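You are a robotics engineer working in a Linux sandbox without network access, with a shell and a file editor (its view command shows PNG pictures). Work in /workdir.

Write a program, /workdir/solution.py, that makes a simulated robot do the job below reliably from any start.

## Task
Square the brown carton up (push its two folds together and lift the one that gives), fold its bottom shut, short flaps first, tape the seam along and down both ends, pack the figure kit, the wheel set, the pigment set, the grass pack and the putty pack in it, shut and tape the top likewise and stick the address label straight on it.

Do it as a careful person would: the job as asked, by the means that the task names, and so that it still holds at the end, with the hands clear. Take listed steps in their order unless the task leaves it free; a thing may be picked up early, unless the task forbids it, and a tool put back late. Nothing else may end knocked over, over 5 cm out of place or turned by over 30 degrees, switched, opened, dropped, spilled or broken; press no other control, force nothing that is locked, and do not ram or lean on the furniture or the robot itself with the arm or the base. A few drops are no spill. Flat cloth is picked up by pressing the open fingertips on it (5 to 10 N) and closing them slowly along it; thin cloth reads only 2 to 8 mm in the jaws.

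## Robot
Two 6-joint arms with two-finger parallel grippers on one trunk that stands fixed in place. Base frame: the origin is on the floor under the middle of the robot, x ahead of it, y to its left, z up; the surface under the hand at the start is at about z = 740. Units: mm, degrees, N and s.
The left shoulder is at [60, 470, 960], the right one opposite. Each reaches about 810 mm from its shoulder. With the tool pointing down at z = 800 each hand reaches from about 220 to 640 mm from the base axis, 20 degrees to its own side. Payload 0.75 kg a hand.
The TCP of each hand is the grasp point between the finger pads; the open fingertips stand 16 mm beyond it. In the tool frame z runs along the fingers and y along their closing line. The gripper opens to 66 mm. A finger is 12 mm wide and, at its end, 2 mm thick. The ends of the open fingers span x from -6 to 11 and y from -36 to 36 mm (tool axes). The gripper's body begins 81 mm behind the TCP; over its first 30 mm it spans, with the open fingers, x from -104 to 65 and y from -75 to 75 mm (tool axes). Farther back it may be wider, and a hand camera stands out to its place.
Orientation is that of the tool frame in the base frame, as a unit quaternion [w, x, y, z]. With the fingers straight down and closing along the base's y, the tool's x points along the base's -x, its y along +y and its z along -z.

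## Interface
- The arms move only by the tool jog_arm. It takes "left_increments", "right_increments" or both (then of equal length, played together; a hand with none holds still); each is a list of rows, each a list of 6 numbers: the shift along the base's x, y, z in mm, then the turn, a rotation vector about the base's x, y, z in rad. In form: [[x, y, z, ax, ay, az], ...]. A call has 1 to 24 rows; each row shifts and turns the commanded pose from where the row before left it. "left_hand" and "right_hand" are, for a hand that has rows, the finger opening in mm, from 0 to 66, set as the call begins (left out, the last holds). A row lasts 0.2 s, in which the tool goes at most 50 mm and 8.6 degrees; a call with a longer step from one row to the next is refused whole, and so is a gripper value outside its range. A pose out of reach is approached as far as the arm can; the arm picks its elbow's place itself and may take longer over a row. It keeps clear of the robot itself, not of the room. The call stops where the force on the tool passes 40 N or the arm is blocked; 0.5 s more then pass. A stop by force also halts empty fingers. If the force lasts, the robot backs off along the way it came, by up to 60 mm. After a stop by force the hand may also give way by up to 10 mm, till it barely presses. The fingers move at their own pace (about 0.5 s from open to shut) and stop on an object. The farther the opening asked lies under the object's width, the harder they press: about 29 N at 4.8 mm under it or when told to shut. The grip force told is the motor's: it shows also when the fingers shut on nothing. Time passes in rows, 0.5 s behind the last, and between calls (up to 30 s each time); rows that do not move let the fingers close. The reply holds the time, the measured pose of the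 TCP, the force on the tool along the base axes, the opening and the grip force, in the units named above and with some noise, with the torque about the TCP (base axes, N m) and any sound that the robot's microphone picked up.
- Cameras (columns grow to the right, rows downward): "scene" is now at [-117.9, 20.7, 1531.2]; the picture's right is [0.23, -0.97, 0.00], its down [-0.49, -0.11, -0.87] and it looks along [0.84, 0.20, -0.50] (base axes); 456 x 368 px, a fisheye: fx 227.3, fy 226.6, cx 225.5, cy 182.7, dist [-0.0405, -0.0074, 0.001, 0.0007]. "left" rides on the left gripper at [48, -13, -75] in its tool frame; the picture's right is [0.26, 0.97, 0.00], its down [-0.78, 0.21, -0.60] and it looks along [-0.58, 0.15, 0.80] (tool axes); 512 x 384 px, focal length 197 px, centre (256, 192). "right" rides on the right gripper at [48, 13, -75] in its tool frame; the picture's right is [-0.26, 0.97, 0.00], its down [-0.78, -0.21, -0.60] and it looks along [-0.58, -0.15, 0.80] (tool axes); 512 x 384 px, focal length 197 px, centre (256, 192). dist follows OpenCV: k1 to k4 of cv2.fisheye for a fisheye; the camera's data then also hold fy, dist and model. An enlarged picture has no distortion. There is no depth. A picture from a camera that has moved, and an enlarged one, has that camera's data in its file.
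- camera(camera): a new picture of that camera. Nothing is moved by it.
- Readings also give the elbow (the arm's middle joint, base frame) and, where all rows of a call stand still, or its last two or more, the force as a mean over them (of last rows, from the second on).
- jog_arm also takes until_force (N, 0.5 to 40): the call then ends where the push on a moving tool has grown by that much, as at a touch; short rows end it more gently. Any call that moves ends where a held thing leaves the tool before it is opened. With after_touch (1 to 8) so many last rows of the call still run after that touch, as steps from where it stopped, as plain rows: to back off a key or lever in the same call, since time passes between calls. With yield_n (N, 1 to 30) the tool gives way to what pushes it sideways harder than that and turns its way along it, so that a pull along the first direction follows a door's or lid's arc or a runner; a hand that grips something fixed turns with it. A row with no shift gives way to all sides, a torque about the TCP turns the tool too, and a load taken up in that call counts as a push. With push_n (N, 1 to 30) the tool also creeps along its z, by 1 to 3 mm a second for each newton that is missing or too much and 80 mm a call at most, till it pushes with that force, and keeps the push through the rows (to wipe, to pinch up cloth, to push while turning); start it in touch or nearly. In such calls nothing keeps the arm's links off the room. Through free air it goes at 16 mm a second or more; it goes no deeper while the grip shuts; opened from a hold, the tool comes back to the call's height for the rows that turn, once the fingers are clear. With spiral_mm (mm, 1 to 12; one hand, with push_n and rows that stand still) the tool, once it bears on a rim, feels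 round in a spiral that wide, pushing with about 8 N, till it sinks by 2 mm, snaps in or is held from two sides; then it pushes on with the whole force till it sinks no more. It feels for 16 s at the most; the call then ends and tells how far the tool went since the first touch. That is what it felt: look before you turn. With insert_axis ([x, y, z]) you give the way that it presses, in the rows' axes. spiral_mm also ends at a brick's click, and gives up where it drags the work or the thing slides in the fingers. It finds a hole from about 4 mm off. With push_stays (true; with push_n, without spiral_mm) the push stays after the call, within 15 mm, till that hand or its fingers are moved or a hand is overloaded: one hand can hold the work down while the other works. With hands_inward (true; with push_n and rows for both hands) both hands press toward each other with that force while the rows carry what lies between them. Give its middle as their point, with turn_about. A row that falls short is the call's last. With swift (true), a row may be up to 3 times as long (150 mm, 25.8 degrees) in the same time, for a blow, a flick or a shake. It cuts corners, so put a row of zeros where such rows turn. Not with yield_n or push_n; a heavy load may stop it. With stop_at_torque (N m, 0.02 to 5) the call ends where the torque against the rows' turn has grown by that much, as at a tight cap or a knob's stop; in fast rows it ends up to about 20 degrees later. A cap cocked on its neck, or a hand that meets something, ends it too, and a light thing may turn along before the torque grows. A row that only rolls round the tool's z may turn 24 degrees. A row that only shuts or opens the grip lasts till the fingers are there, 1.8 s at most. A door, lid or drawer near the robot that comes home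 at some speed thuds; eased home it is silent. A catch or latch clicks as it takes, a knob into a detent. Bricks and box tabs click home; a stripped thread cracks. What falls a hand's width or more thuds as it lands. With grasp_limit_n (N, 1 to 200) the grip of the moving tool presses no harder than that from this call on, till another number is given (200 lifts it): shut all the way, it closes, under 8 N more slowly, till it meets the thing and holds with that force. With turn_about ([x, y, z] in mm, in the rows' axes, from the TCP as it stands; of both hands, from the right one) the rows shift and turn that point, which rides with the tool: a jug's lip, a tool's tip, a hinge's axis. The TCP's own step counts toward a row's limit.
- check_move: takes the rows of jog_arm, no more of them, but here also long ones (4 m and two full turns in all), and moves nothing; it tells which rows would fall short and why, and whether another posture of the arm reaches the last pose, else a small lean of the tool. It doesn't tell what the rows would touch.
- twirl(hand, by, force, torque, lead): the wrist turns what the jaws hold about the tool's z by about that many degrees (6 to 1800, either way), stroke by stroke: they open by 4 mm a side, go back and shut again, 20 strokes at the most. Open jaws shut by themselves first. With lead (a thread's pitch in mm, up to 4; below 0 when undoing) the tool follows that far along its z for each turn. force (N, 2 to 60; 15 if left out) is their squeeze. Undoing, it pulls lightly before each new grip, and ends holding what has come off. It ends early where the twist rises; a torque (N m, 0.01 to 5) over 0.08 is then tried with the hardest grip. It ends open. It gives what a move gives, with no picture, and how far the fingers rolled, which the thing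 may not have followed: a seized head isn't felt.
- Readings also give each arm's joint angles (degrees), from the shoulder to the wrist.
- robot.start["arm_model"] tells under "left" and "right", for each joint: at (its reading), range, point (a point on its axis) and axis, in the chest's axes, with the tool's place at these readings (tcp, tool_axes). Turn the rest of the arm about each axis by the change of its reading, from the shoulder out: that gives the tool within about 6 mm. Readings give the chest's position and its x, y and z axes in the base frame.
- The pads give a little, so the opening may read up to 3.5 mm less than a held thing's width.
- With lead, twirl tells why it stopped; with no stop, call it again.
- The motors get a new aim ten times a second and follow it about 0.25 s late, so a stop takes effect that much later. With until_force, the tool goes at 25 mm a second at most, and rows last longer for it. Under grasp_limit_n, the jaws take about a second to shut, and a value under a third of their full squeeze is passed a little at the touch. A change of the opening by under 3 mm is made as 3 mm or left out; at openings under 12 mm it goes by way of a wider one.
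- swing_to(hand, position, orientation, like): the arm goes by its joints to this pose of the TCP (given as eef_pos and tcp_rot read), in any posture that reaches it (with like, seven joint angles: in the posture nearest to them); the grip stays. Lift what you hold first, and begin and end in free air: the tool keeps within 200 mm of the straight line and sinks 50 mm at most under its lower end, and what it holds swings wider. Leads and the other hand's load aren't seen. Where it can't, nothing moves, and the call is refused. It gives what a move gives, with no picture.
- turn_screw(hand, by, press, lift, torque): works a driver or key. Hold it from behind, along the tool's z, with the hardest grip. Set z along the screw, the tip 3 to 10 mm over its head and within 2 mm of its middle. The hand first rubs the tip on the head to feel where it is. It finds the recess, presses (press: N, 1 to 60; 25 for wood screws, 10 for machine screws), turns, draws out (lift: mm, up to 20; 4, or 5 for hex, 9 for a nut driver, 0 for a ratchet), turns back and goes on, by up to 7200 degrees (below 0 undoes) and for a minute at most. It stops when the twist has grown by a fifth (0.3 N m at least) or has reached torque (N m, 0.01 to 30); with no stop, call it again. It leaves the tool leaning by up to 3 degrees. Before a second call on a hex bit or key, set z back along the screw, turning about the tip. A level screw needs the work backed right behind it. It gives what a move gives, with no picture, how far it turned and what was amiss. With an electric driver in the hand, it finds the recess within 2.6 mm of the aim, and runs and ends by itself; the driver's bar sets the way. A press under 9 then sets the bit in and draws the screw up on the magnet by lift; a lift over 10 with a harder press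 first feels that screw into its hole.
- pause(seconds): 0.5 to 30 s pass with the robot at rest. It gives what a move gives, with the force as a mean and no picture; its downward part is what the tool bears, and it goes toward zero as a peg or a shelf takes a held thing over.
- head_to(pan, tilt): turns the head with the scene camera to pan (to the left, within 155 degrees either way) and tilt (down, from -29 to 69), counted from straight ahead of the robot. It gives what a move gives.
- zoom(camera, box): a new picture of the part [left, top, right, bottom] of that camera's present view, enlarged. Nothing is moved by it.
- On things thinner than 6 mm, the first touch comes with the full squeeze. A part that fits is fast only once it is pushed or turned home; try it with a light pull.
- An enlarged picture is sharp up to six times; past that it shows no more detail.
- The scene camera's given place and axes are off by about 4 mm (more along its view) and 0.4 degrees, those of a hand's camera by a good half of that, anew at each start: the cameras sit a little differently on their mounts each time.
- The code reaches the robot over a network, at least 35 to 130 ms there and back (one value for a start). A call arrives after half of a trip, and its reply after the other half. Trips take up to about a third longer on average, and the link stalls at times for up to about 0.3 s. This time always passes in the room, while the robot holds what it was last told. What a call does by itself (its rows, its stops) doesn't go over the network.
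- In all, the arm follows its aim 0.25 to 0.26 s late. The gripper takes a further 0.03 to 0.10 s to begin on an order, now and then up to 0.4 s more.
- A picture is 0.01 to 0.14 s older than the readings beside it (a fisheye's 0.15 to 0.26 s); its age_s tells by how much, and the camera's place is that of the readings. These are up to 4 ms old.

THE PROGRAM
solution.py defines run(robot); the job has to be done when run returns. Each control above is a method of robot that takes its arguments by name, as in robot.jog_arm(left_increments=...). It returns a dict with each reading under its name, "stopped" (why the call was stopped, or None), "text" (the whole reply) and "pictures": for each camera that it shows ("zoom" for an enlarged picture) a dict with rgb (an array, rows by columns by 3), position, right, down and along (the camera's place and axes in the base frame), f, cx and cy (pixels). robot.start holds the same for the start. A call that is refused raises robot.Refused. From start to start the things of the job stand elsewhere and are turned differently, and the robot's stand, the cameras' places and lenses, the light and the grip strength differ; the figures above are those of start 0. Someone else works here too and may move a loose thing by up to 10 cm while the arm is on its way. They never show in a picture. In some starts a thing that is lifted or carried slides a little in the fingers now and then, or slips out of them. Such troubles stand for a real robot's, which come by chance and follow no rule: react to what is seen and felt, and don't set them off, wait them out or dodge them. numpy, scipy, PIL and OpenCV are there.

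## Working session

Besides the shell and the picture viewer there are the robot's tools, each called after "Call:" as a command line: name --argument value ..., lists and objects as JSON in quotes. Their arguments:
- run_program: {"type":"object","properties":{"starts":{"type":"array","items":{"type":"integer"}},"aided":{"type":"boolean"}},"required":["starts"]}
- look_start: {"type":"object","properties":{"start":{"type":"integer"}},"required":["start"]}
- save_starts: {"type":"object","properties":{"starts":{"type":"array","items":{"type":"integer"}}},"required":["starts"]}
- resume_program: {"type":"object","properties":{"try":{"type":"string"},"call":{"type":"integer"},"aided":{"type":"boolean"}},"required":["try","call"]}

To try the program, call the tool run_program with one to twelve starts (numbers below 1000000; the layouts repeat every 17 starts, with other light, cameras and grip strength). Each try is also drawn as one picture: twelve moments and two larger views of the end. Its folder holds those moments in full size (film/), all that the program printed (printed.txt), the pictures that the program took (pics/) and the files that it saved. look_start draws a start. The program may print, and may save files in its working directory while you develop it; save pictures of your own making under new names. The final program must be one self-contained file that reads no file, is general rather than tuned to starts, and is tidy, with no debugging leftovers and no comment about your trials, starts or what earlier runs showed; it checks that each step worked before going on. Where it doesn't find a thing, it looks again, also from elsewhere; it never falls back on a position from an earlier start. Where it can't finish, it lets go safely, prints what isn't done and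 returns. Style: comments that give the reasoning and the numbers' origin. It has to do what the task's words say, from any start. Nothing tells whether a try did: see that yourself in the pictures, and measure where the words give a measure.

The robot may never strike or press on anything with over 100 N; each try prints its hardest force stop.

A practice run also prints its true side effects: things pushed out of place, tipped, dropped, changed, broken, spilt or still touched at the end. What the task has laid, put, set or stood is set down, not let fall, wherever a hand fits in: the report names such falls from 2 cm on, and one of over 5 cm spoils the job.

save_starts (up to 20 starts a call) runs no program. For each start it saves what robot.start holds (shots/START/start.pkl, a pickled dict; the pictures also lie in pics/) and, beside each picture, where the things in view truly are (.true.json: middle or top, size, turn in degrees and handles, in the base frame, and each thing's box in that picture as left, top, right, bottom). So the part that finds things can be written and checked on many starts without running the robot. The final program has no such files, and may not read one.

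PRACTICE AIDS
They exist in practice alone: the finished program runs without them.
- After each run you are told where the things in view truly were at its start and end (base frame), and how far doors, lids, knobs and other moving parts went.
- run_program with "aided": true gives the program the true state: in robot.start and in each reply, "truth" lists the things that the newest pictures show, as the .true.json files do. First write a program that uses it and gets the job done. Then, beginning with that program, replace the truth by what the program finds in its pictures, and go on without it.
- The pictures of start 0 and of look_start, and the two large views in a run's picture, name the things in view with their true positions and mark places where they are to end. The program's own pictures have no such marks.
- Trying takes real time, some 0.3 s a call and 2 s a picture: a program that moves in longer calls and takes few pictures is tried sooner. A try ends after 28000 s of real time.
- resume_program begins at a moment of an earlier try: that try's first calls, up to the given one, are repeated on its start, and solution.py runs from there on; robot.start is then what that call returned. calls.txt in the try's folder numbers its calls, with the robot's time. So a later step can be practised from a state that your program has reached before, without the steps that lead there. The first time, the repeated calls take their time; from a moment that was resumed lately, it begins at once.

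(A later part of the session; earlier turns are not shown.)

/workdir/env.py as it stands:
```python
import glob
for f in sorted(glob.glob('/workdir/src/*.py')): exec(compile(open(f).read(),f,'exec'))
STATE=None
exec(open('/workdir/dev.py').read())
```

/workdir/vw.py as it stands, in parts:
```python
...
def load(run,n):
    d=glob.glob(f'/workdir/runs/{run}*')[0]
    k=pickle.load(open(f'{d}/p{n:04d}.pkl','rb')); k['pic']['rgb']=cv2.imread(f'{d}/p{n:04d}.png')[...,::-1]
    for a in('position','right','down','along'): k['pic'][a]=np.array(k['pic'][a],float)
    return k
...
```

```bash
cd /workdir; cat dev.py mk.py e1.py; cat S L; cat vw.py
```

```text
# ======== development harness ========
import pickle, json
np.set_printoptions(precision=1,suppress=True,linewidth=200)
A=vec
def _project(pic,P):
    d=np.asarray(P,float)-pic['position']
    x,y,z=d@pic['right'],d@pic['down'],d@pic['along']
    if pic.get('model')=='fisheye':
        r=np.hypot(x,y); t=np.arctan2(r,z); k=pic['dist']
        td=t*(1+k[0]*t**2+k[1]*t**4+k[2]*t**6+k[3]*t**8)
        return np.stack([pic['cx']+pic['f']*td*x/r,pic['cy']+pic['fy']*td*y/r],-1)
    return np.stack([pic['cx']+pic['f']*x/z,pic['cy']+pic['f']*y/z],-1)
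class DEV: n=0; T={}; scene=None; log=[]; verbose=True; last=None; robot=None
def P(*a):
    with open('log.txt','a') as f: print(DEV.n,*a,file=f)
_call=Body.call
def call(s,tool,**kw):
    r=_call(s,tool,**kw); DEV.n+=1; DEV.last=r
    for t in r.get('truth') or []: DEV.T[t['name']]=dict(t,n=DEV.n)
    if 'scene' in (r.get('pictures') or {}): DEV.scene={k:v for k,v in r['pictures']['scene'].items() if k!='rgb'}
    if tool=='jog_arm':
        with open('tr.pkl','ab') as f: pickle.dump(dict(n=DEV.n,stopped=r['stopped'],**{h:dict(sent=(a.sent.p,a.sent.R),q=a.q,pose=(a.pose.p,a.pose.R),F=a.force,T=r[h+'_ft_torque'],moved=h+'_increments' in kw) for h,a in s.arm.items()}),f)
    if tool not in('camera','zoom'):
        extra=[l for l in r['text'].split('\n') if not l.startswith(('left_','right_','time','chest','head','stops so far')) and not (l.startswith(('left joints allow','right joints allow')))]
        if extra: P('   >>',' | '.join(extra)[:220])
    elif r.get('truth') is not None:
        pic=r['pictures'].get('zoom') or r['pictures'].get(kw['camera'])
        pickle.dump(dict(pic=dict(pic,rgb=None),truth=r['truth'],arms={h:(a.pose.p,a.pose.R,a.q,a.width) for h,a in s.arm.items()},kw=kw),open(f'p{DEV.n:04d}.pkl','wb'))
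        cv2.imwrite(f'p{DEV.n:04d}.png',pic['rgb'][...,::-1])
    return r
Body.call=call
def show(s,h):
    a=s.arm[h]; e=a.held_back()
    P(h[0],a.pose.p.round().astype(int),'e',e[:3],e[3:].round().astype(int),'F',a.force.round().astype(int),'o',a.width,'q',a.q.round().astype(int))
_move=Body.move
def move(s,left=None,right=None,**kw):
    ok=_move(s,left,right,**kw)
    if DEV.verbose:
        for h,w in zip(HANDS,(left,right)):
            if w is not None: show(s,h)
    return ok
Body.move=move
_grip=Body.grip
def grip(s,hand,opening,**kw):
    w=_grip(s,hand,opening,**kw); P(hand[0],'grip',opening,'->',w); return w
Body.grip=grip
def dhead(b,pan,tilt):
    b.call('head_to',pan=pan,tilt=tilt); b.call('camera',camera='scene')
def tell(r,tag=''):
    o=[]
    for t in r.get('truth') or []:
        n=t['name']; I=lambda v:[int(x) for x in v]
        if n=='brown carton': o.append(f"C{I(t['centre'])} yaw{t['yaw']:.0f} tilt{t['tilt']}")
        elif n=='brown carton inside': o.append(f"In{I(t['top'])}")
        elif 'now' in t: o.append(''.join(w[0] if w!='bottom' else 'B' for w in n.split()[2:] if w!='flap')+f"={t['now']:.0f}")
        elif 'gun' in n: o.append(f"gun{I(t['centre'])} {t['yaw']:.0f} {t['tilt']}")
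        elif n not in('figure kit','wheel set','pigment set','grass pack','putty pack','address label','label feeder','carton leaflet'): o.append(str(t))
    P('T',tag,' '.join(sorted(o)))
def look(b,Pt,size=150,tag=''):
    u,v=_project(DEV.scene,Pt); u=int(np.clip(u-size/2,0,456-size)); v=int(np.clip(v-size/2,0,368-size))
    r=b.call('zoom',camera='scene',box=[u,v,u+size,v+size]); tell(r,tag); return r
def hlook(b,h,box=None,tag=''):
    r=b.call('camera',camera=h) if box is None else b.call('zoom',camera=h,box=box); tell(r,tag); return r
def _plain(o):
    if isinstance(o,dict): return {k:_plain(v) for k,v in o.items() if k!='robot'}
    if isinstance(o,(list,tuple)): return type(o)(_plain(v) for v in o)
    if hasattr(o,'__dict__') and type(o).__name__ in globals(): return {'__cls':type(o).__name__,**_plain(o.__dict__)}
    return o
def _unplain(o):
    if isinstance(o,dict):
        d={k:_unplain(v) for k,v in o.items() if k!='__cls'}
        if '__cls' in o:
            x=object.__new__(globals()[o['__cls']]); x.__dict__.update(d)
            if o['__cls']=='Pose' and 'force' not in d: x.force=np.zeros(3)
            return x
        return d
    if isinstance(o,(list,tuple)): return type(o)(_unplain(v) for v in o)
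    return o
def ck(b,name):
    pickle.dump(dict(b=_plain(b),n=DEV.n,T=DEV.T,scene=DEV.scene),open(f'ck_{name}.pkl','wb')); P('CK',name)
def begin(robot,cls=None):
    if STATE is None:
        for t in robot.start.get('truth') or []: DEV.T[t['name']]=t
        return (cls or Body)(robot)
    b=_unplain(STATE['b']); b.robot=robot; DEV.n=STATE['n']; DEV.T=STATE['T']; DEV.scene=STATE['scene']
    if cls: b.__class__=cls
    return b
def true_gun(b,h='right',fresh=True):
    if fresh: b.call('zoom',camera=h,box=[0,0,512,384])
    t=DEV.T['red tape gun']; c=A(*t['centre']); d=unit(c-A(*t['handles'][0]))
    z=unit(np.cross(d,b.arm[h].pose.R[:,1])); R=np.column_stack([d,np.cross(z,d),z])@rz(-10.6)
    G=Pose(c,R); rel=b.arm[h].pose.inv()@G
    P('gun',t['n'],'roller',G@A(142,-52,0),'x',(R[:,0]*100).round(),'in hand: roller',rel@A(142,-52,0),'handle',rel@A(-93.4,-17.5,0),'swing %.0f lean %.0f'%(np.degrees(np.arctan2(rel.R[0,0],rel.R[2,0])),np.degrees(np.arcsin(rel.R[1,0]))))
    return G
def quick(b,tag=''):
    r=b.call('zoom',camera='scene',box=[130,60,330,260]); T={t['name']:t for t in r['truth']}; c=T.get('brown carton',{})
    P('Q',tag,c.get('centre'),c.get('yaw'),c.get('tilt'),' '.join(''.join(w[0] if w!='bottom' else 'B' for w in n.split()[2:] if w!='flap')+f"={t['now']:.1f}" for n,t in sorted(T.items()) if 'now' in t))
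def at(pt,R,local,F=(0,0,0)): return Pose(A(*pt)-R@A(*local),R,F)
RR=axes(-Z,y=Y)
class Fake:
    """offline robot that follows its commands exactly: tests reach only"""
    def __init__(s,b=None):
        s.start=pickle.load(open('/workdir/shots/0/start.pkl','rb')); s.start['truth']=[]; s.worst={}; s.t=0
        s.pose={h:(b.arm[h].sent if b else Arm(h,s.start).pose) for h in HANDS}; s.q={h:(b.arm[h].q if b else Arm(h,s.start).q) for h in HANDS}
    def reply(s):
        r=dict(stopped=None,text='',truth=[],pictures={k:dict(s.start['pictures']['scene']) for k in('scene','zoom','left','right')})
        for h in HANDS:
            x,y,z,w=Rotation.from_matrix(s.pose[h].R).as_quat(); q=s.q[h]
            r.update({h+'_tcp_rot':[w,x,y,z],h+'_eef_pos':s.pose[h].p,h+'_joint angles':np.insert(q,2,0),h+'_wrist_force':[0,0,0],h+'_ft_torque':[0,0,0],h+'_opening':20})
        return r
    def jog_arm(s,**kw):
        for h in HANDS:
            for row in kw.get(h+'_increments') or []:
                s.pose[h]=s.pose[h].nudged(np.r_[row[:3],np.degrees(row[3:])]); q=inverse(h,s.pose[h],s.q[h])
                w=s.worst.setdefault(h,dict(slack=99,pitch=99,jump=0))
                w['slack']=min(w['slack'],round(slack(q))); w['pitch']=min(w['pitch'],round(abs(q[4]))); w['jump']=max(w['jump'],round(abs(q-s.q[h]).max())); s.q[h]=q
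        s.t+=.5+.2*max(len(kw.get(h+'_increments') or []) for h in HANDS)
        return s.reply()
    def __getattr__(s,n): return lambda **kw: s.reply()
def allq(b,tag=''):
    r=b.call('zoom',camera='scene',box=[100,20,340,260]); T={t['name']:t for t in r['truth']}; c=T.get('brown carton',{})
    P('Q',tag,c.get('centre'),c.get('yaw'),c.get('tilt'),' '.join(''.join(w[0] if w!='bottom' else 'B' for w in n.split()[2:] if w!='flap')+f"={t['now']:.0f}" for n,t in sorted(T.items()) if 'now' in t and(abs(t['now'])>.9) and n[13:] not in('back wall','right wall')))
#!/usr/bin/env python3
"""mk.py exp.py [run ckname]: build solution.py from src + dev harness + experiment, with an embedded checkpoint"""
import sys,base64,glob,pickle,zlib
src='\n\n'.join(open(f).read() for f in sorted(glob.glob('src/*.py')))+'\n'+open('dev.py').read()
st='STATE=None\n'
if len(sys.argv)>2:
    f=glob.glob(f'runs/{sys.argv[2]}*/ck_{sys.argv[3]}.pkl')[0]
    b=open(f,'rb').read(); print(f,'call',pickle.loads(b)['n'])
    st=f'import base64,zlib\nSTATE=pickle.loads(zlib.decompress(base64.b64decode({base64.b64encode(zlib.compress(b))!r})))\n'
open('solution.py','w').write(src+st+open(sys.argv[1]).read())
compile(open('solution.py').read(),'solution.py','exec')
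import os,tempfile,traceback
if not os.environ.get('NODRY'):
    g={'__name__':'dry'}; exec(compile(open('solution.py').read(),'solution.py','exec'),g)
    os.chdir(tempfile.mkdtemp())
    try:
        f=g['Fake'](g['_unplain'](g['STATE']['b']) if g['STATE'] else None); g['run'](f); print('dry ok',f.worst,round(f.t))
    except Exception as e: print('DRY FAIL',repr(e)[:300],[f.lineno-(src+st).count('\n') for f in traceback.extract_tb(e.__traceback__) if f.name=='run'])
def run(robot):
    b=begin(robot); L,R=b.arm['left'],b.arm['right']; DEV.verbose=False
    TP=A(2.5,0,16); C=Pose((359,-147,0),rz(-5))
    def st(tag): allq(b,tag); P('   tips',C.inv()@(L.pose@TP),C.inv()@(R.pose@TP),L.force,R.force)
    def lf(phi,r=60,off=6.5,F=0,G=0):
        return [(C@at((-s*(75-r*sind(phi)+off*cosd(phi)),0,907+r*cosd(phi)+off*sind(phi)),rx(-32*s)@ry(-28*s)@rz(30 if s>0 else -90)@RR,TP)).pushing(C.R@A(s*(F*cosd(phi)-G*sind(phi)),0,-F*sind(phi)-G*cosd(phi))) for s in(1,-1)]
    def go(*ws,**kw): return b.move(left=[w[0] for w in ws],right=[w[1] for w in ws],**kw)
    b.move(left=L.goal+A(0,50,90),right=R.goal+A(0,-50,90),grip={'left':0,'right':0})
    go(lf(0,115,30),lf(0,60,25),free=True); st('by'); ck(b,'a')
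    go(lf(0),lf(5,F=3),lf(15,F=5,G=1),speed=5); st(15)
    go(lf(30,F=5.5,G=1),speed=5); st(30)
    go(lf(45,F=6,G=1),lf(60,F=6),speed=5); st(60)
    go(lf(75,F=6),lf(90,F=7),speed=5); st(90); look(b,A(360,-150,900),170); ck(b,'b')
    b.call('pause',seconds=20)
    go(*[lf(p) for p in(75,60,45,30,15)],speed=8); st('rel')
    look(b,A(360,-150,900),170); ck(b,'c')
#!/bin/bash
# S [cols w]: log + mosaic of scene zooms only
d=$(ls -dt /workdir/runs/*/ | head -1); echo $d; cat $d/log.txt | cut -c1-${W:-240}
f=$(python3 - <<P
import pickle,glob
print(' '.join([f[:-3]+'png' for f in sorted(glob.glob('$d/p*.pkl')) if (lambda k:k.get('box') not in (None,[0,0,512,384],[130,60,330,260],[100,20,340,260]) or k['camera']!='scene' and 'box' not in k)(pickle.load(open(f,'rb'))['kw'])][-${N:-12}:]))
P
); python3 -c "import cv2,numpy;cv2.imwrite(\"/workdir/v/a.png\",numpy.zeros((8,8),numpy.uint8))"; [ -n "$f" ] && python3 /workdir/mos.py /workdir/v/a.png ${1:-4} ${2:-380} $f
#!/bin/bash
# L [cols w]: log of newest run + mosaic of its pictures in v/a.png
d=$(ls -dt /workdir/runs/*/ | head -1); echo $d; cat $d/log.txt | cut -c1-${W:-240}
f=$(ls $d/p*.png 2>/dev/null | tail -${N:-12}); [ -n "$f" ] && python3 /workdir/mos.py /workdir/v/a.png ${1:-4} ${2:-380} $f
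import pickle,glob,cv2,numpy as np
exec(open('/workdir/env.py').read())
def load(run,n):
    d=glob.glob(f'/workdir/runs/{run}*')[0]
    k=pickle.load(open(f'{d}/p{n:04d}.pkl','rb')); k['pic']['rgb']=cv2.imread(f'{d}/p{n:04d}.png')[...,::-1]
    for a in('position','right','down','along'): k['pic'][a]=np.array(k['pic'][a],float)
    return k
def ray(p,u,v): return unit(p['along']+(u-p['cx'])/p['f']*p['right']+(v-p['cy'])/p['f']*p['down'])
def atz(p,u,v,z): r=ray(p,u,v); return p['position']+r*(z-p['position'][2])/r[2]
def ortho(p,c,z,half=(170,90),s=4,yaw=0):
    """top view at height z; picture right = frame x, up = frame y"""
    u,v=np.meshgrid(np.arange(-half[0],half[0],1/s),-np.arange(-half[1],half[1],1/s))
    Pw=np.stack([u,v,0*u],-1)@rz(yaw).T+A(c[0],c[1],z)
    m=_project(p,Pw).astype(np.float32)
    im=cv2.remap(np.ascontiguousarray(p['rgb']),m[...,0],m[...,1],cv2.INTER_CUBIC)
    for k in range(-400,400,20):
        x=int((k+half[0])*s); y=int((half[1]-k)*s)
        if 0<=x<im.shape[1]: cv2.line(im,(x,0),(x,8),(0,255,255),1); cv2.putText(im,str(k),(x-10,20),0,.35,(0,255,255))
        if 0<=y<im.shape[0]: cv2.line(im,(0,y),(8,y),(0,255,255),1); cv2.putText(im,str(k),(10,y+4),0,.35,(0,255,255))
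    return im
def save(im,n='a'): cv2.imwrite(f'/workdir/v/{n}.png',np.ascontiguousarray(im[...,::-1]))
```

View /workdir/start0/pics/000_scene.png

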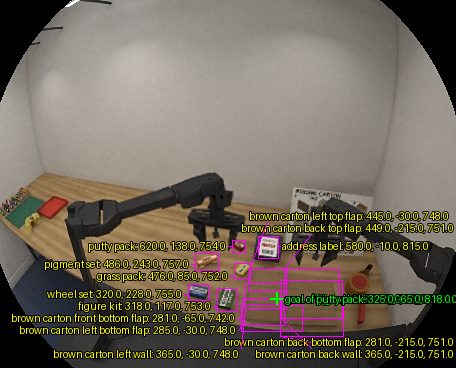

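```bash
cd /workdir; cat shots/0/pics/000_scene.true.json 2>/dev/null | head -c 5000; ls shots/0 shots/0/pics; ls runs | tail -30; cat runs/047_start0/printed.txt | tail -20
```

```text
{"time_s": 0.0, "things": [{"name": "brown carton", "centre": [365.0, -65.0, 742.0], "size": [220.0, 91.0, 4.0], "yaw": -90.0, "tilt": 0, "foot_top_z": [740.0, 743.0]}, {"name": "figure kit", "centre": [318.0, 117.0, 753.0], "size": [84.0, 52.0, 26.0], "yaw": 177.0, "tilt": 0, "foot_top_z": [740.0, 766.0], "box": [217, 288, 236, 311]}, {"name": "brown carton inside", "top": [325.0, -65.0, 818.0], "size": [208.0, 138.0], "yaw": -90.0}, {"name": "wheel set", "centre": [320.0, 228.0, 755.0], "size": [66.0, 44.0, 30.0], "yaw": 90.0, "tilt": 0, "foot_top_z": [740.0, 770.0], "box": [188, 284, 208, 300]}, {"name": "pigment set", "centre": [486.0, 243.0, 757.0], "size": [88.0, 34.0, 34.0], "yaw": -48.0, "tilt": 0, "foot_top_z": [740.0, 774.0], "box": [195, 253, 218, 270]}, {"name": "grass pack", "centre": [476.0, 85.0, 752.0], "size": [58.0, 42.0, 24.0], "yaw": -24.0, "tilt": 0, "foot_top_z": [740.0, 764.0], "box": [234, 263, 250, 278]}, {"name": "putty pack", "centre": [620.0, 138.0, 754.0], "size": [78.0, 30.0, 28.0], "yaw": 61.0, "tilt": 0, "foot_top_z": [740.0, 768.0], "box": [232, 240, 245, 252]}, {"name": "address label", "centre": [580.0, -10.0, 815.0], "size": [76.0, 114.0, 0.0], "yaw": -90.0, "tilt": 0, "foot_top_z": [814.0, 816.0], "box": [258, 236, 278, 258]}, {"name": "brown carton back bottom flap", "centre": [281.0, -215.0, 751.0], "handles": [[251.0, -251.0, 751.0]], "moves": "turns", "axis": [0.0, -1.0, 0.0], "pivot": [319.0, -215.0, 751.0], "now": 0.0, "shut_open": [90.0, 0.0], "box": [280, 297, 343, 336]}, {"name": "brown carton back wall", "centre": [365.0, -215.0, 751.0], "moves":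 "turns", "axis": [-1.0, 0.0, 0.0], "pivot": [365.0, -325.0, 749.0], "now": 178.0, "shut_open": [90.0, 0.0], "box": [281, 280, 342, 318]}, {"name": "brown carton front bottom flap", "centre": [281.0, -65.0, 742.0], "handles": [[251.0, -29.0, 742.0]], "moves": "turns", "axis": [0.0, 1.0, 0.0], "pivot": [319.0, -65.0, 742.0], "now": 0.0, "shut_open": [90.0, 0.0], "box": [241, 305, 302, 331]}, {"name": "brown carton left bottom flap", "centre": [285.0, -30.0, 748.0], "handles": [[255.0, -54.0, 749.0]], "moves": "turns", "axis": [0.0, -1.0, 0.03], "pivot": [323.0, -30.0, 748.0], "now": 0.0, "shut_open": [90.0, 0.0], "box": [242, 299, 284, 325]}, {"name": "brown carton left wall", "centre": [365.0, -30.0, 748.0], "moves": "turns", "axis": [-1.0, 0.0, 0.0], "pivot": [365.0, -105.0, 749.0], "now": 2.0, "shut_open": [90.0, 0.0], "box": [245, 283, 286, 308]}, {"name": "brown carton back top flap", "centre": [449.0, -215.0, 751.0], "handles": [[479.0, -215.0, 751.0]], "moves": "turns", "axis": [0.0, 1.0, 0.0], "pivot": [411.0, -215.0, 751.0], "now": 0.0, "shut_open": [90.0, 0.0], "box": [284, 268, 338, 298]}, {"name": "brown carton front top flap", "centre": [449.0, -65.0, 742.0], "handles": [[479.0, -65.0, 742.0]], "moves": "turns", "axis": [0.0, -1.0, 0.0], "pivot": [411.0, -65.0, 742.0], "now": 0.0, "shut_open": [90.0, 0.0]}, {"name": "brown carton left top flap", "centre": [445.0, -30.0, 748.0], "handles": [[475.0, -30.0, 748.0]], "moves": "turns", "axis": [0.0, 1.0, -0.03], "pivot": [407.0, -30.0, 748.0], "now": 0.0, "shut_open": [90.0, 0.0], "box": [249, 269, 286, 291]}]}shots/0:
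pics
start.pkl

shots/0/pics:
000_left.json
000_left.png
000_left.true.json
000_right.json
000_right.png
000_right.true.json
000_scene.json
000_scene.png
000_scene.true.json
027_start6
027_start7
027_start8
028_start10
028_start11
028_start12
028_start13
028_start14
028_start15
028_start16
028_start9
029_start0
030_start0
031_start0
032_start0
033_start0
034_start0
035_start0
036_start0
037_start0
038_start0
039_start0
040_start0
041_start0
042_start0
043_start0
044_start0
045_start0
046_start0
047_start0
```

```bash
cd /workdir; ls -t v | head -20; for r in 018 019 020 021 022 023; do echo $r $(ls runs/$r*/p*.png 2>/dev/null | xargs -n1 basename | tr '\n' ' '); done; cat mos.py; ls runs/00*/ | head -60
```

```text
a.png
018 p0002.png p0004.png p0005.png p0006.png p0008.png p0009.png p0011.png p0012.png p0014.png
019 p0002.png p0004.png p0007.png p0009.png p0010.png p0012.png p0013.png p0015.png p0016.png
020 p0002.png p0007.png p0009.png p0011.png p0012.png p0014.png p0015.png
021 p0013.png
022 p0013.png p0016.png p0018.png p0020.png p0022.png p0023.png p0025.png p0026.png p0028.png p0029.png p0031.png p0032.png p0034.png p0035.png p0037.png p0038.png
023 p0024.png p0026.png p0029.png p0030.png p0032.png p0033.png p0035.png p0036.png p0040.png p0041.png p0043.png p0044.png p0049.png p0050.png
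import sys
from PIL import Image, ImageDraw
def mos(files,out,cols=3,w=None):
    ims=[Image.open(f).convert('RGB') for f in files]
    if w: ims=[i.resize((w,int(i.height*w/i.width)),Image.LANCZOS) for i in ims]
    W=max(i.width for i in ims);H=max(i.height for i in ims)
    cols=min(cols,len(ims)); rows=(len(ims)+cols-1)//cols
    M=Image.new('RGB',(W*cols,H*rows))
    d=ImageDraw.Draw(M)
    for k,i in enumerate(ims):
        M.paste(i,((k%cols)*W,(k//cols)*H))
        d.text(((k%cols)*W+3,(k//cols)*H+3),files[k].split('/')[-1][:-4],fill=(0,255,255))
    M.save(out)
if __name__=='__main__':
    mos(sys.argv[4:],sys.argv[1],int(sys.argv[2]),int(sys.argv[3]) or None)
runs/002_start1/:
pics

runs/003_start0/:
calls.txt
film
film.png
pics
printed.txt
solution.py

runs/004_start0/:
calls.txt
film
film.png
pics
printed.txt
solution.py

runs/005_start0/:
calls.txt
film
film.png
pics
printed.txt
solution.py

runs/006_start0/:
calls.txt
ck_a.pkl
film
film.png
pics
printed.txt
solution.py

runs/007_start0/:
calls.txt
ck_a.pkl
ck_b.pkl
film
film.png
pics
printed.txt
solution.py

runs/008_start0/:
calls.txt
ck_a.pkl
ck_b.pkl
ck_c.pkl
film
film.png
pics
printed.txt
solution.py

runs/009_start1/:
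calls.txt
film
```

```bash
cd /workdir; python3 mos.py v/a.png 3 456 runs/027_start0/p0007.png runs/022_start0/p0022.png runs/022_start0/p0023.png runs/022_start0/p0028.png runs/023_start0/p0029.png runs/023_start0/p0043.png
```

```text
(no output)
```

View /workdir/v/a.png

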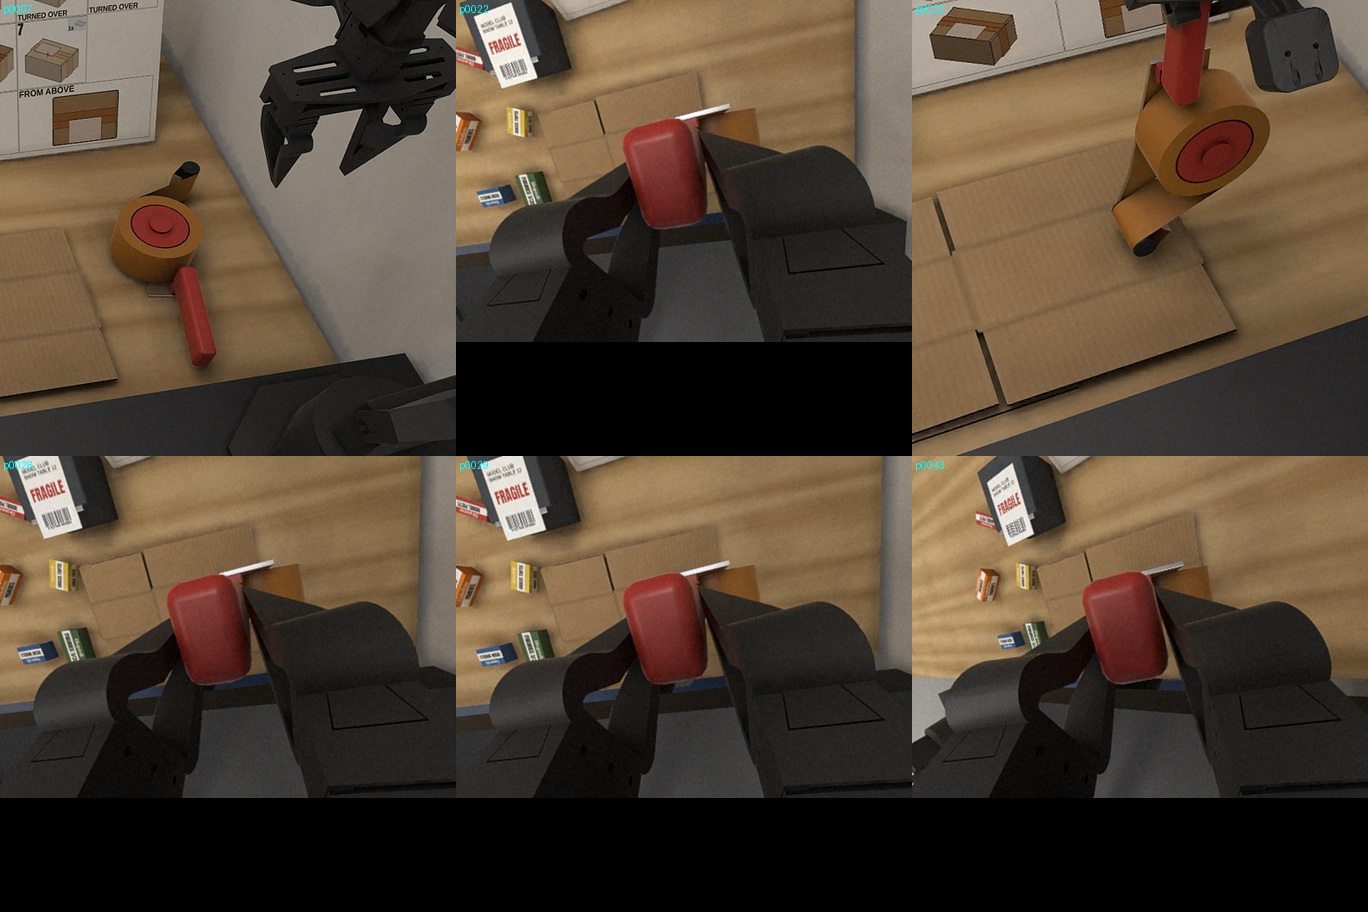

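```bash
cd /workdir; python3 - <<'E'
from PIL import Image
import glob,pickle
for f in sorted(glob.glob('runs/0[01]*/p*.pkl')+glob.glob('runs/02[0-3]*/p*.pkl')):
    k=pickle.load(open(f,'rb')); print(f[5:8],f[-8:-4],k['kw'].get('camera')[0],k['kw'].get('box'),end=' | ')
E
ls runs/003_start0/pics runs/004_start0/pics runs/005_start0/pics | head -60
```

```text
010 0002 s None | 010 0010 s [251, 139, 301, 189] | 010 0012 s [160, 88, 310, 238] | 010 0014 s [160, 88, 310, 238] | 011 0002 s None | 011 0010 s [170, 105, 300, 235] | 011 0012 s [170, 105, 300, 235] | 011 0014 s [170, 105, 300, 235] | 011 0016 s [170, 105, 300, 235] | 011 0018 s [160, 88, 310, 238] | 012 0002 s None | 012 0007 s [177, 106, 287, 216] | 012 0008 s [180, 133, 238, 191] | 012 0011 s [177, 106, 287, 216] | 012 0012 s [180, 133, 238, 191] | 012 0015 s [177, 106, 287, 216] | 012 0016 s [180, 133, 238, 191] | 012 0019 s [177, 106, 287, 216] | 012 0020 s [180, 133, 238, 191] | 013 0002 s None | 013 0010 s [170, 106, 300, 236] | 013 0014 s [170, 105, 300, 235] | 013 0018 s [170, 103, 300, 233] | 013 0022 s [170, 102, 300, 232] | 013 0026 s [170, 102, 300, 232] | 013 0028 s [160, 84, 310, 234] | 014 0002 s None | 014 0003 s [200, 158, 258, 216] | 014 0008 r [200, 90, 330, 220] | 014 0010 r [200, 90, 330, 220] | 014 0012 r [200, 90, 330, 220] | 014 0014 s [160, 88, 310, 238] | 014 0016 s [160, 88, 310, 238] | 015 0002 s None | 015 0007 r [200, 90, 330, 220] | 015 0009 r [200, 90, 330, 220] | 015 0011 r [200, 90, 330, 220] | 015 0013 s [160, 88, 310, 238] | 015 0015 s [160, 88, 310, 238] | 016 0012 s [160, 88, 310, 238] | 016 0016 s [160, 88, 310, 238] | 016 0018 s [160, 88, 310, 238] | 017 0002 s None | 017 0010 s [160, 88, 310, 238] | 017 0012 s [160, 88, 310, 238] | 017 0014 s [160, 88, 310, 238] | 017 0016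 s [160, 88, 310, 238] | 018 0002 s None | 018 0004 s [197, 129, 287, 219] | 018 0005 s [206, 134, 251, 179] | 018 0006 s [116, 60, 246, 190] | 018 0008 r None | 018 0009 r [130, 20, 380, 210] | 018 0011 r None | 018 0012 r [130, 20, 380, 210] | 018 0014 r None | 019 0002 s None | 019 0004 r None | 019 0007 r None | 019 0009 r None | 019 0010 s [216, 124, 326, 234] | 019 0012 r None | 019 0013 s [218, 114, 328, 224] | 019 0015 r None | 019 0016 s [212, 86, 342, 216] | 020 0002 s None | 020 0007 r None | 020 0009 r None | 020 0011 r None | 020 0012 s [204, 90, 354, 240] | 020 0014 r None | 020 0015 s [158, 98, 308, 248] | 021 0013 r [0, 0, 512, 384] | 022 0013 r [0, 0, 512, 384] | 022 0016 r [0, 0, 512, 384] | 022 0018 r [0, 0, 512, 384] | 022 0020 r [0, 0, 512, 384] | 022 0022 r [0, 0, 512, 384] | 022 0023 s [190, 161, 290, 261] | 022 0025 r [0, 0, 512, 384] | 022 0026 s [190, 161, 290, 261] | 022 0028 r [0, 0, 512, 384] | 022 0029 s [180, 165, 280, 265] | 022 0031 r [0, 0, 512, 384] | 022 0032 s [180, 165, 280, 265] | 022 0034 r [0, 0, 512, 384] | 022 0035 s [180, 165, 280, 265] | 022 0037 r [0, 0, 512, 384] | 022 0038 s [173, 167, 273, 267] | 023 0024 r [0, 0, 512, 384] | 023 0026 r [0, 0, 512, 384] | 023 0029 r [0, 0, 512, 384] | 023 0030 s [195, 183, 265, 253] | 023 0032 r [0, 0, 512, 384] | 023 0033 s [195, 183, 265, 253] | 023 0035 r [0, 0, 512, 384] | 023 0036 s [195, 183, 265, 253] | 023 0040 r [0, 0, 512, 384] | 023 0041 s [195, 183, 265, 253] | 023 0043 r [0, 0, 512, 384] | 023 0044 s [195, 183, 265, 253] | 023 0049 r [0, 0, 512, 384] | 023 0050 s [195, 183, 265, 253] | runs/003_start0/pics:
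000_left.json
000_left.png
000_right.json
000_right.png
000_scene.json
000_scene.png

runs/004_start0/pics:
000_left.json
000_left.png
000_right.json
000_right.png
000_scene.json
000_scene.png
003_scene.json
003_scene.png
004_zoom.json
004_zoom.png
005_zoom.json
005_zoom.png
006_zoom.json
006_zoom.png
007_zoom.json
007_zoom.png
008_zoom.json
008_zoom.png
009_zoom.json
009_zoom.png
010_zoom.json
010_zoom.png
011_zoom.json
011_zoom.png
012_zoom.json
012_zoom.png
013_right.json
013_right.png
014_left.json
014_left.png

runs/005_start0/pics:
000_left.json
000_left.png
000_right.json
000_right.png
000_scene.json
000_scene.png
005_right.json
005_right.png
007_right.json
007_right.png
008_zoom.json
008_zoom.png
010_right.json
010_right.png
011_zoom.json
011_zoom.png
013_right.json
013_right.png
014_zoom.json
```

```bash
cd /workdir; python3 mos.py v/a.png 3 456 runs/004_start0/pics/00[4-9]_zoom.png runs/018_start0/p0005.png runs/018_start0/p0009.png runs/018_start0/p0012.png
```

```text
(no output)
```

View /workdir/v/a.png

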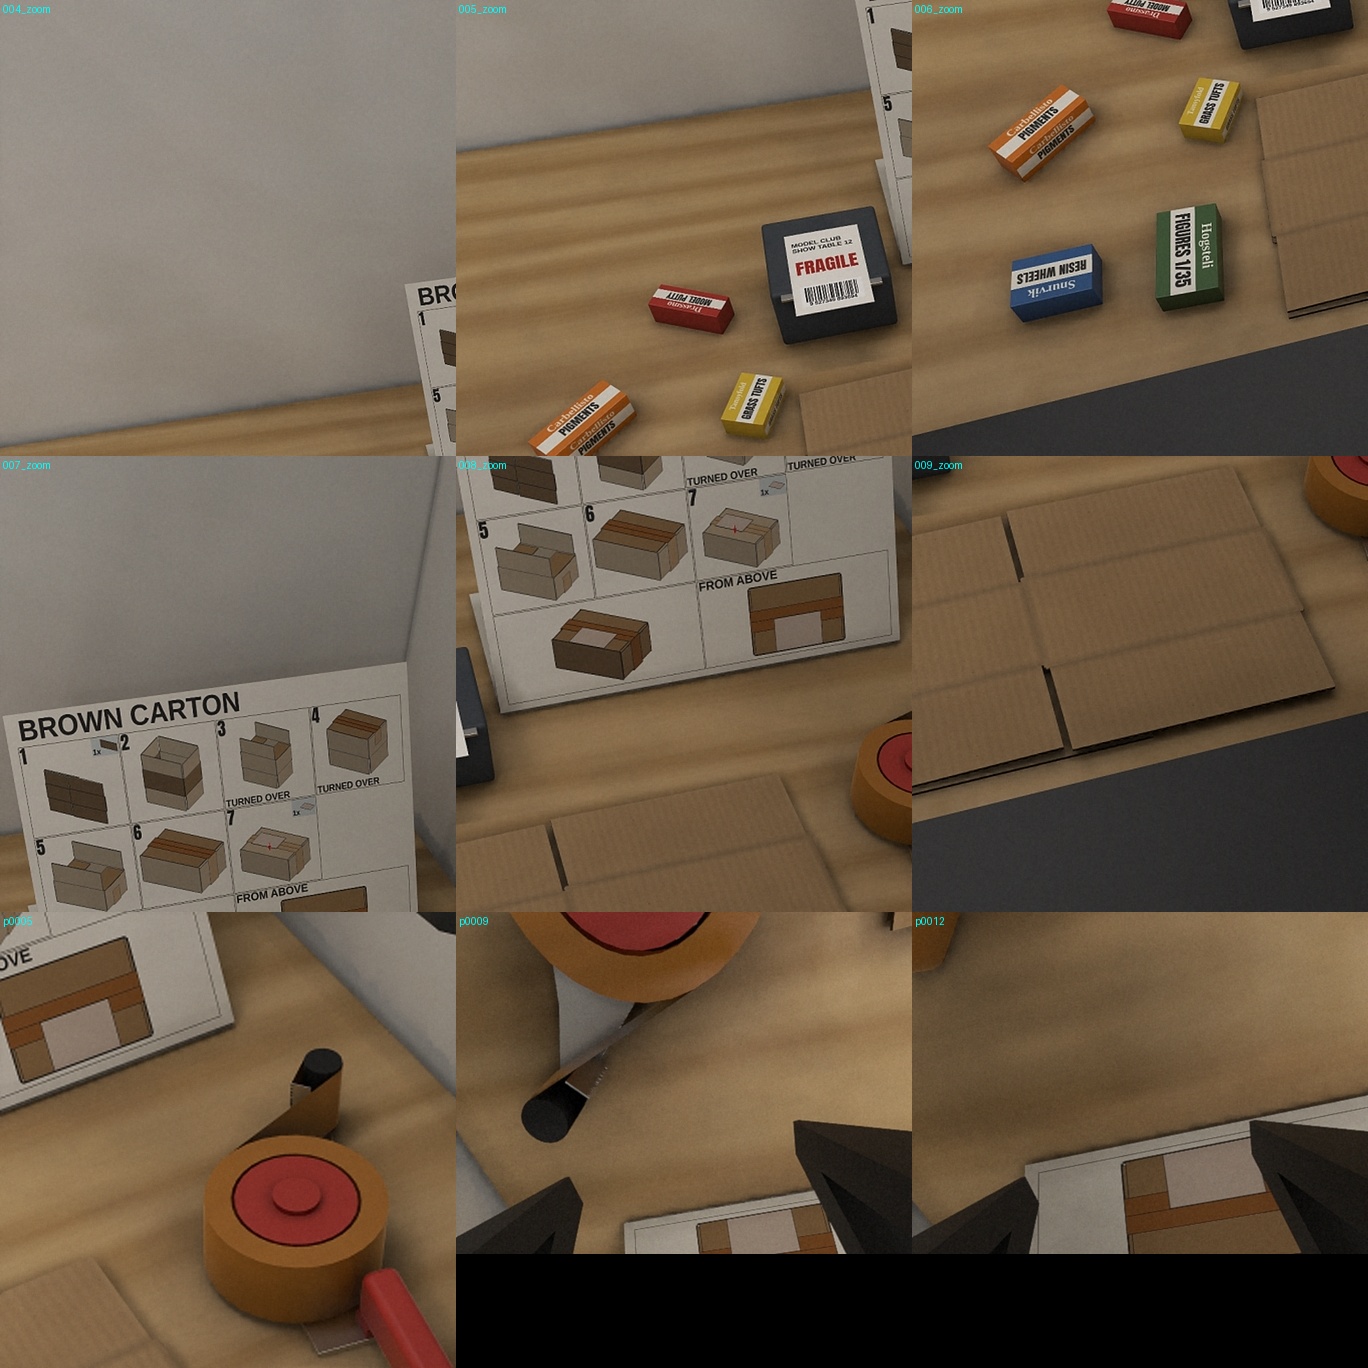

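```bash
cd /workdir; for r in 022 023; do sed -n '/^def run(robot)/,$p' runs/${r}_start0/solution.py | cut -c1-260; cat runs/${r}_start0/log.txt | cut -c1-200 | tail -22; done; cat env.py
```

```text
def run(robot):
    b=begin(robot); L,R=b.arm['left'],b.arm['right']
    true_gun(b)
    RR=axes(-Z,y=Y); p=A(400,-280,1090)
    b.move(right=[Pose(p,rz(a)@RR) for a in (0,60,120,180)],spin=7)
    G=true_gun(b)
    b.move(right=Pose(p-40*X,ry(-26)@rz(180)@RR),spin=4,free=True)
    G=true_gun(b)
    rel=R.pose.inv()@G
    Gw=axes(X*-1,x=-Z)
    def at(pt,lean=0): 
        Rg=rx(-lean)@Gw
        return Pose(A(*pt)-Rg@A(142,-52,0),Rg)@rel.inv()
    b.move(right=at((365,-270,800)),speed=15,free=True)
    G=true_gun(b); rel=R.pose.inv()@G
    b.move(right=at((365,-270,780)),speed=15,free=True)
    G=true_gun(b); look(b,A(365,-270,800),100)
    ck(b,'a')
    b.move(right=at((365,-270,760)),speed=4)
    G=true_gun(b); look(b,A(365,-270,800),100)
    for y in (-250,-200,-130):
        b.move(right=at((365,y,760)),speed=5)
        G=true_gun(b); look(b,A(365,-230,790),100)
    ck(b,'b')
    b.move(right=at((365,-110,790)),speed=5)
    G=true_gun(b); look(b,A(365,-200,790),100)
19 r [ 363 -311 1046] e [-0.8 -0.1 -2.5] [0 0 0] F [9 6 0] o 21.7 q [  34  -15  111  -13   66 -142]
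20 gun 20 roller [ 364.2 -271.9  796.7] x [   0.   -1. -100.] in hand: roller [-89.7 -37.4 232.6] handle [-3.6 -5.9 13. ] swing -21 lean 1
21 r [ 363 -310 1028] e [-0.7  0.4 -1. ] [0 0 0] F [-2  1  0] o 21.7 q [  34  -14  114  -13   62 -141]
22 gun 22 roller [ 365.4 -267.7  778.9] x [   0.    2. -100.] in hand: roller [-89.  -38.7 233.1] handle [-3.2 -4.  14. ] swing -21 lean -0
23 T  C[365, -65, 742] yaw-90 tilt0 In[325, -65, 818] bB=0 bt=0 bw=178 fB=0 ft=0 gun[365, -322, 920] 147 89 rB=-0 rw=2
23 CK a
24 r [ 364 -311 1010] e [ 0.7 -0.5  1. ] [0 0 0] F [2 1 5] o 21.7 q [  34  -14  117  -13   58 -141]
25 gun 25 roller [ 366.1 -269.1  760.3] x [   0.    1. -100.] in hand: roller [-90.3 -37.9 233.3] handle [-3.7 -5.8 14. ] swing -22 lean 1
26 T  C[365, -65, 746] yaw-90 tilt2 In[325, -68, 822] bB=0 bt=0 bw=178 fB=0 ft=0 gun[366, -322, 902] 129 90 rB=0 rw=2
27 r [ 364 -292 1010] e [ 0.9 -1.1  1.7] [0 0 0] F [-6 -6 -5] o 21.7 q [  37  -12  115  -14   59 -137]
28 gun 28 roller [ 366.  -249.1  761.3] x [  -0.    1. -100.] in hand: roller [-90.8 -39.5 232.6] handle [-3.8 -6.5 13.6] swing -22 lean 0
29 T  C[365, -65, 746] yaw-90 tilt2 In[325, -68, 822] bB=0 bt=0 bw=178 fB=-0 ft=-0 gun[366, -302, 903] 132 90 rB=0 rw=2
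30 r [ 366 -242 1012] e [ 2.5 -1.9  3.5] [ 0 -1  0] F [-4 -7 -2] o 21.7 q [  44   -6  108  -17   61 -130]
31 gun 31 roller [ 369.7 -196.9  763.8] x [   1.    1. -100.] in hand: roller [-90.7 -42.5 232. ] handle [-4.4 -7.5 13.1] swing -22 lean -0
32 T  C[365, -65, 746] yaw-90 tilt2 In[325, -68, 822] bB=0 bt=0 bw=178 fB=-0 ft=-0 gun[368, -251, 905] 95 90 rB=0 rw=2
33 r [ 366 -172 1014] e [ 2.7 -1.5  4.7] [ 0 -1  0] F [-1 -2  0] o 21.7 q [  52    4   97  -19   66 -122]
34 gun 34 roller [ 368.6 -124.7  763.9] x [   1.    2. -100.] in hand: roller [-92.7 -43.8 232.5] handle [-6.  -8.8 13.7] swing -22 lean -0
35 T  C[365, -65, 742] yaw-90 tilt0 In[325, -65, 818] bB=0 bt=0 bw=178 fB=0 gun[367, -178, 905] 89 90 lw=2 rB=0 rw=2
35 CK b
36 r [ 363 -151 1038] e [-0.6 -0.8 -1.1] [0 0 0] F [-7 -9 -9] o 21.7 q [  54    6   89  -18   72 -122]
37 gun 37 roller [ 362.9 -104.9  788.8] x [  -0.    1. -100.] in hand: roller [-91.1 -44.5 232. ] handle [-5.1 -8.4 13.1] swing -21 lean -0
38 T  C[365, -65, 742] yaw-90 tilt0 In[325, -65, 818] bB=0 bt=0 bw=178 fB=0 ft=-0 gun[363, -159, 930] 141 89 lw=2 rw=2
def run(robot):
    b=begin(robot); L,R=b.arm['left'],b.arm['right']
    G=true_gun(b)
    rel=R.pose.inv()@G
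    Gw=axes(X*-1,x=-Z)
    def at(pt,lean=0): 
        Rg=rx(-lean)@Gw
        return Pose(A(*pt)-Rg@A(142,-52,0),Rg)@rel.inv()
    b.move(right=[at((365,-270,753))],speed=4)
    G=true_gun(b)
    b.call('pause',seconds=1)
    for y in (-240,-170):
        b.move(right=at((365,y,754)),speed=5)
        G=true_gun(b); look(b,A(365,-230,770),70)
    b.move(right=at((365,-230,754)),speed=5)
    G=true_gun(b); look(b,A(365,-230,770),70)
    b.move(right=at((365,-230,780)),speed=5)
    b.move(right=at((365,-270,780),-15),speed=10)
    b.move(right=at((365,-270,754),-15),speed=5)
    G=true_gun(b); look(b,A(365,-230,770),70)
    b.move(right=at((365,-200,754),-15),speed=5)
    G=true_gun(b); look(b,A(365,-230,770),70)
    b.move(right=at((365,-200,780),-15),speed=5)
    b.move(right=at((365,-270,780),25),speed=10)
    b.move(right=at((365,-270,754),25),speed=5)
    b.move(right=at((365,-200,754),25),speed=5)
    G=true_gun(b); look(b,A(365,-230,770),70)
29 gun 29 roller [ 370.4 -235.9  762.8] x [   1.    1. -100.] in hand: roller [-92.2 -43.2 230.4] handle [-4.2 -6.7 12.4] swing -22 lean -1
30 T  C[365, -65, 746] yaw-90 tilt2 In[325, -68, 822] bB=0 bt=0 bw=178 fB=-0 ft=-0 gun[369, -290, 904] 93 90 rB=0 rw=2
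31 r [ 368 -210 1013] e [ 5.  -1.2  9.4] [ 1 -2  0] F [-4 -7  4] o 21.7 q [  48   -1  104  -19   63 -125]
32 gun 32 roller [ 370.8 -162.7  763.9] x [   1.    2. -100.] in hand: roller [-94.9 -43.7 231. ] handle [-5.6 -8.4 13.3] swing -22 lean -0
33 T  C[365, -65, 742] yaw-90 tilt0 In[325, -65, 818] bB=0 bt=0 bw=178 fB=0 ft=-0 gun[369, -217, 905] 92 90 rB=0 rw=2
34 r [ 365 -266 1010] e [2.1 2.  6.3] [ 1 -1 -1] F [6 6 5] o 21.7 q [  41   -9  113  -16   59 -132]
35 gun 35 roller [ 367.  -213.3  762.6] x [   0.    5. -100.] in hand: roller [-93.8 -46.9 230.2] handle [-4.5 -7.1 13.2] swing -22 lean -1
36 T  C[365, -65, 746] yaw-90 tilt2 In[325, -68, 822] bB=0 bt=0 bw=178 fB=0 ft=-0 gun[366, -272, 902] 94 90 rB=0 rw=2
37 r [ 363 -270 1027] e [ 0.3 -1.6 -2.5] [0 1 0] F [  2   1 -10] o 21.7 q [  41   -9  109  -15   65 -135]
38 r [ 363 -373 1011] e [-0.  -1.2 -0.5] [0 0 1] F [11  3  0] o 21.7 q [  12  -22  126   12   53 -171]
39 r [ 366 -373  992] e [ 3.1 -1.1  6.6] [ 1 -1 -1] F [ 1 -1 10] o 21.7 q [  12  -21  129   13   47 -171]
40 gun 40 roller [ 368.9 -269.7  761.9] x [  0.  28. -96.] in hand: roller [-93.8 -35.9 230.9] handle [-3.5 -1.  13.6] swing -23 lean -0
41 T  C[365, -65, 746] yaw-90 tilt2 In[325, -68, 822] bB=0 bt=0 bw=178 fB=0 ft=-0 gun[368, -359, 884] 91 90 rB=0 rw=2
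42 r [ 367 -302  992] e [ 3.9 -0.1  6.5] [ 1 -1 -1] F [-6 -5  2] o 21.7 q [  27  -16  124    4   44 -151]
43 gun 43 roller [ 369.1 -191.2  764.8] x [  0.  30. -95.] in hand: roller [-93.3 -44.4 230.2] handle [-4.2 -4.2 13.3] swing -22 lean -1
44 T  C[365, -65, 746] yaw-90 tilt2 In[325, -68, 822] bB=0 bt=0 bw=178 fB=0 ft=-0 gun[368, -283, 885] 92 90 rB=0 rw=2
45 r [ 362 -304 1008] e [-0.7 -1.8 -3.5] [0 0 0] F [  2   0 -12] o 21.7 q [  27  -17  122    3   50 -152]
46 r [ 362 -200 1021] e [-0.6 -0.4 -1.7] [1 0 0] F [ -6 -10  -9] o 21.7 q [  57   12   88  -31   88 -125]
47 r [ 366 -200 1001] e [ 3.  -0.5  4.4] [-1 -1  1] F [ 4  7 11] o 21.7 q [  57   13   91  -33   85 -124]
48 r [ 367 -134 1002] e [ 4.5 -4.5  5.3] [-1 -1  1] F [ -5 -14   0] o 21.7 q [  61   24   73  -32   93 -124]
49 gun 49 roller [ 369.4 -207.5  761.8] x [  1. -45. -89.] in hand: roller [-92.3 -38.4 230.3] handle [-4.  -7.6 11.5] swing -22 lean 1
50 T  C[365, -65, 746] yaw-90 tilt2 In[325, -68, 822] bt=0 bw=178 fB=-0 ft=-0 gun[369, -190, 912] -89 89 lB=0 lt=0 lw=2
import glob
for f in sorted(glob.glob('/workdir/src/*.py')): exec(compile(open(f).read(),f,'exec'))
STATE=None
exec(open('/workdir/dev.py').read())
```

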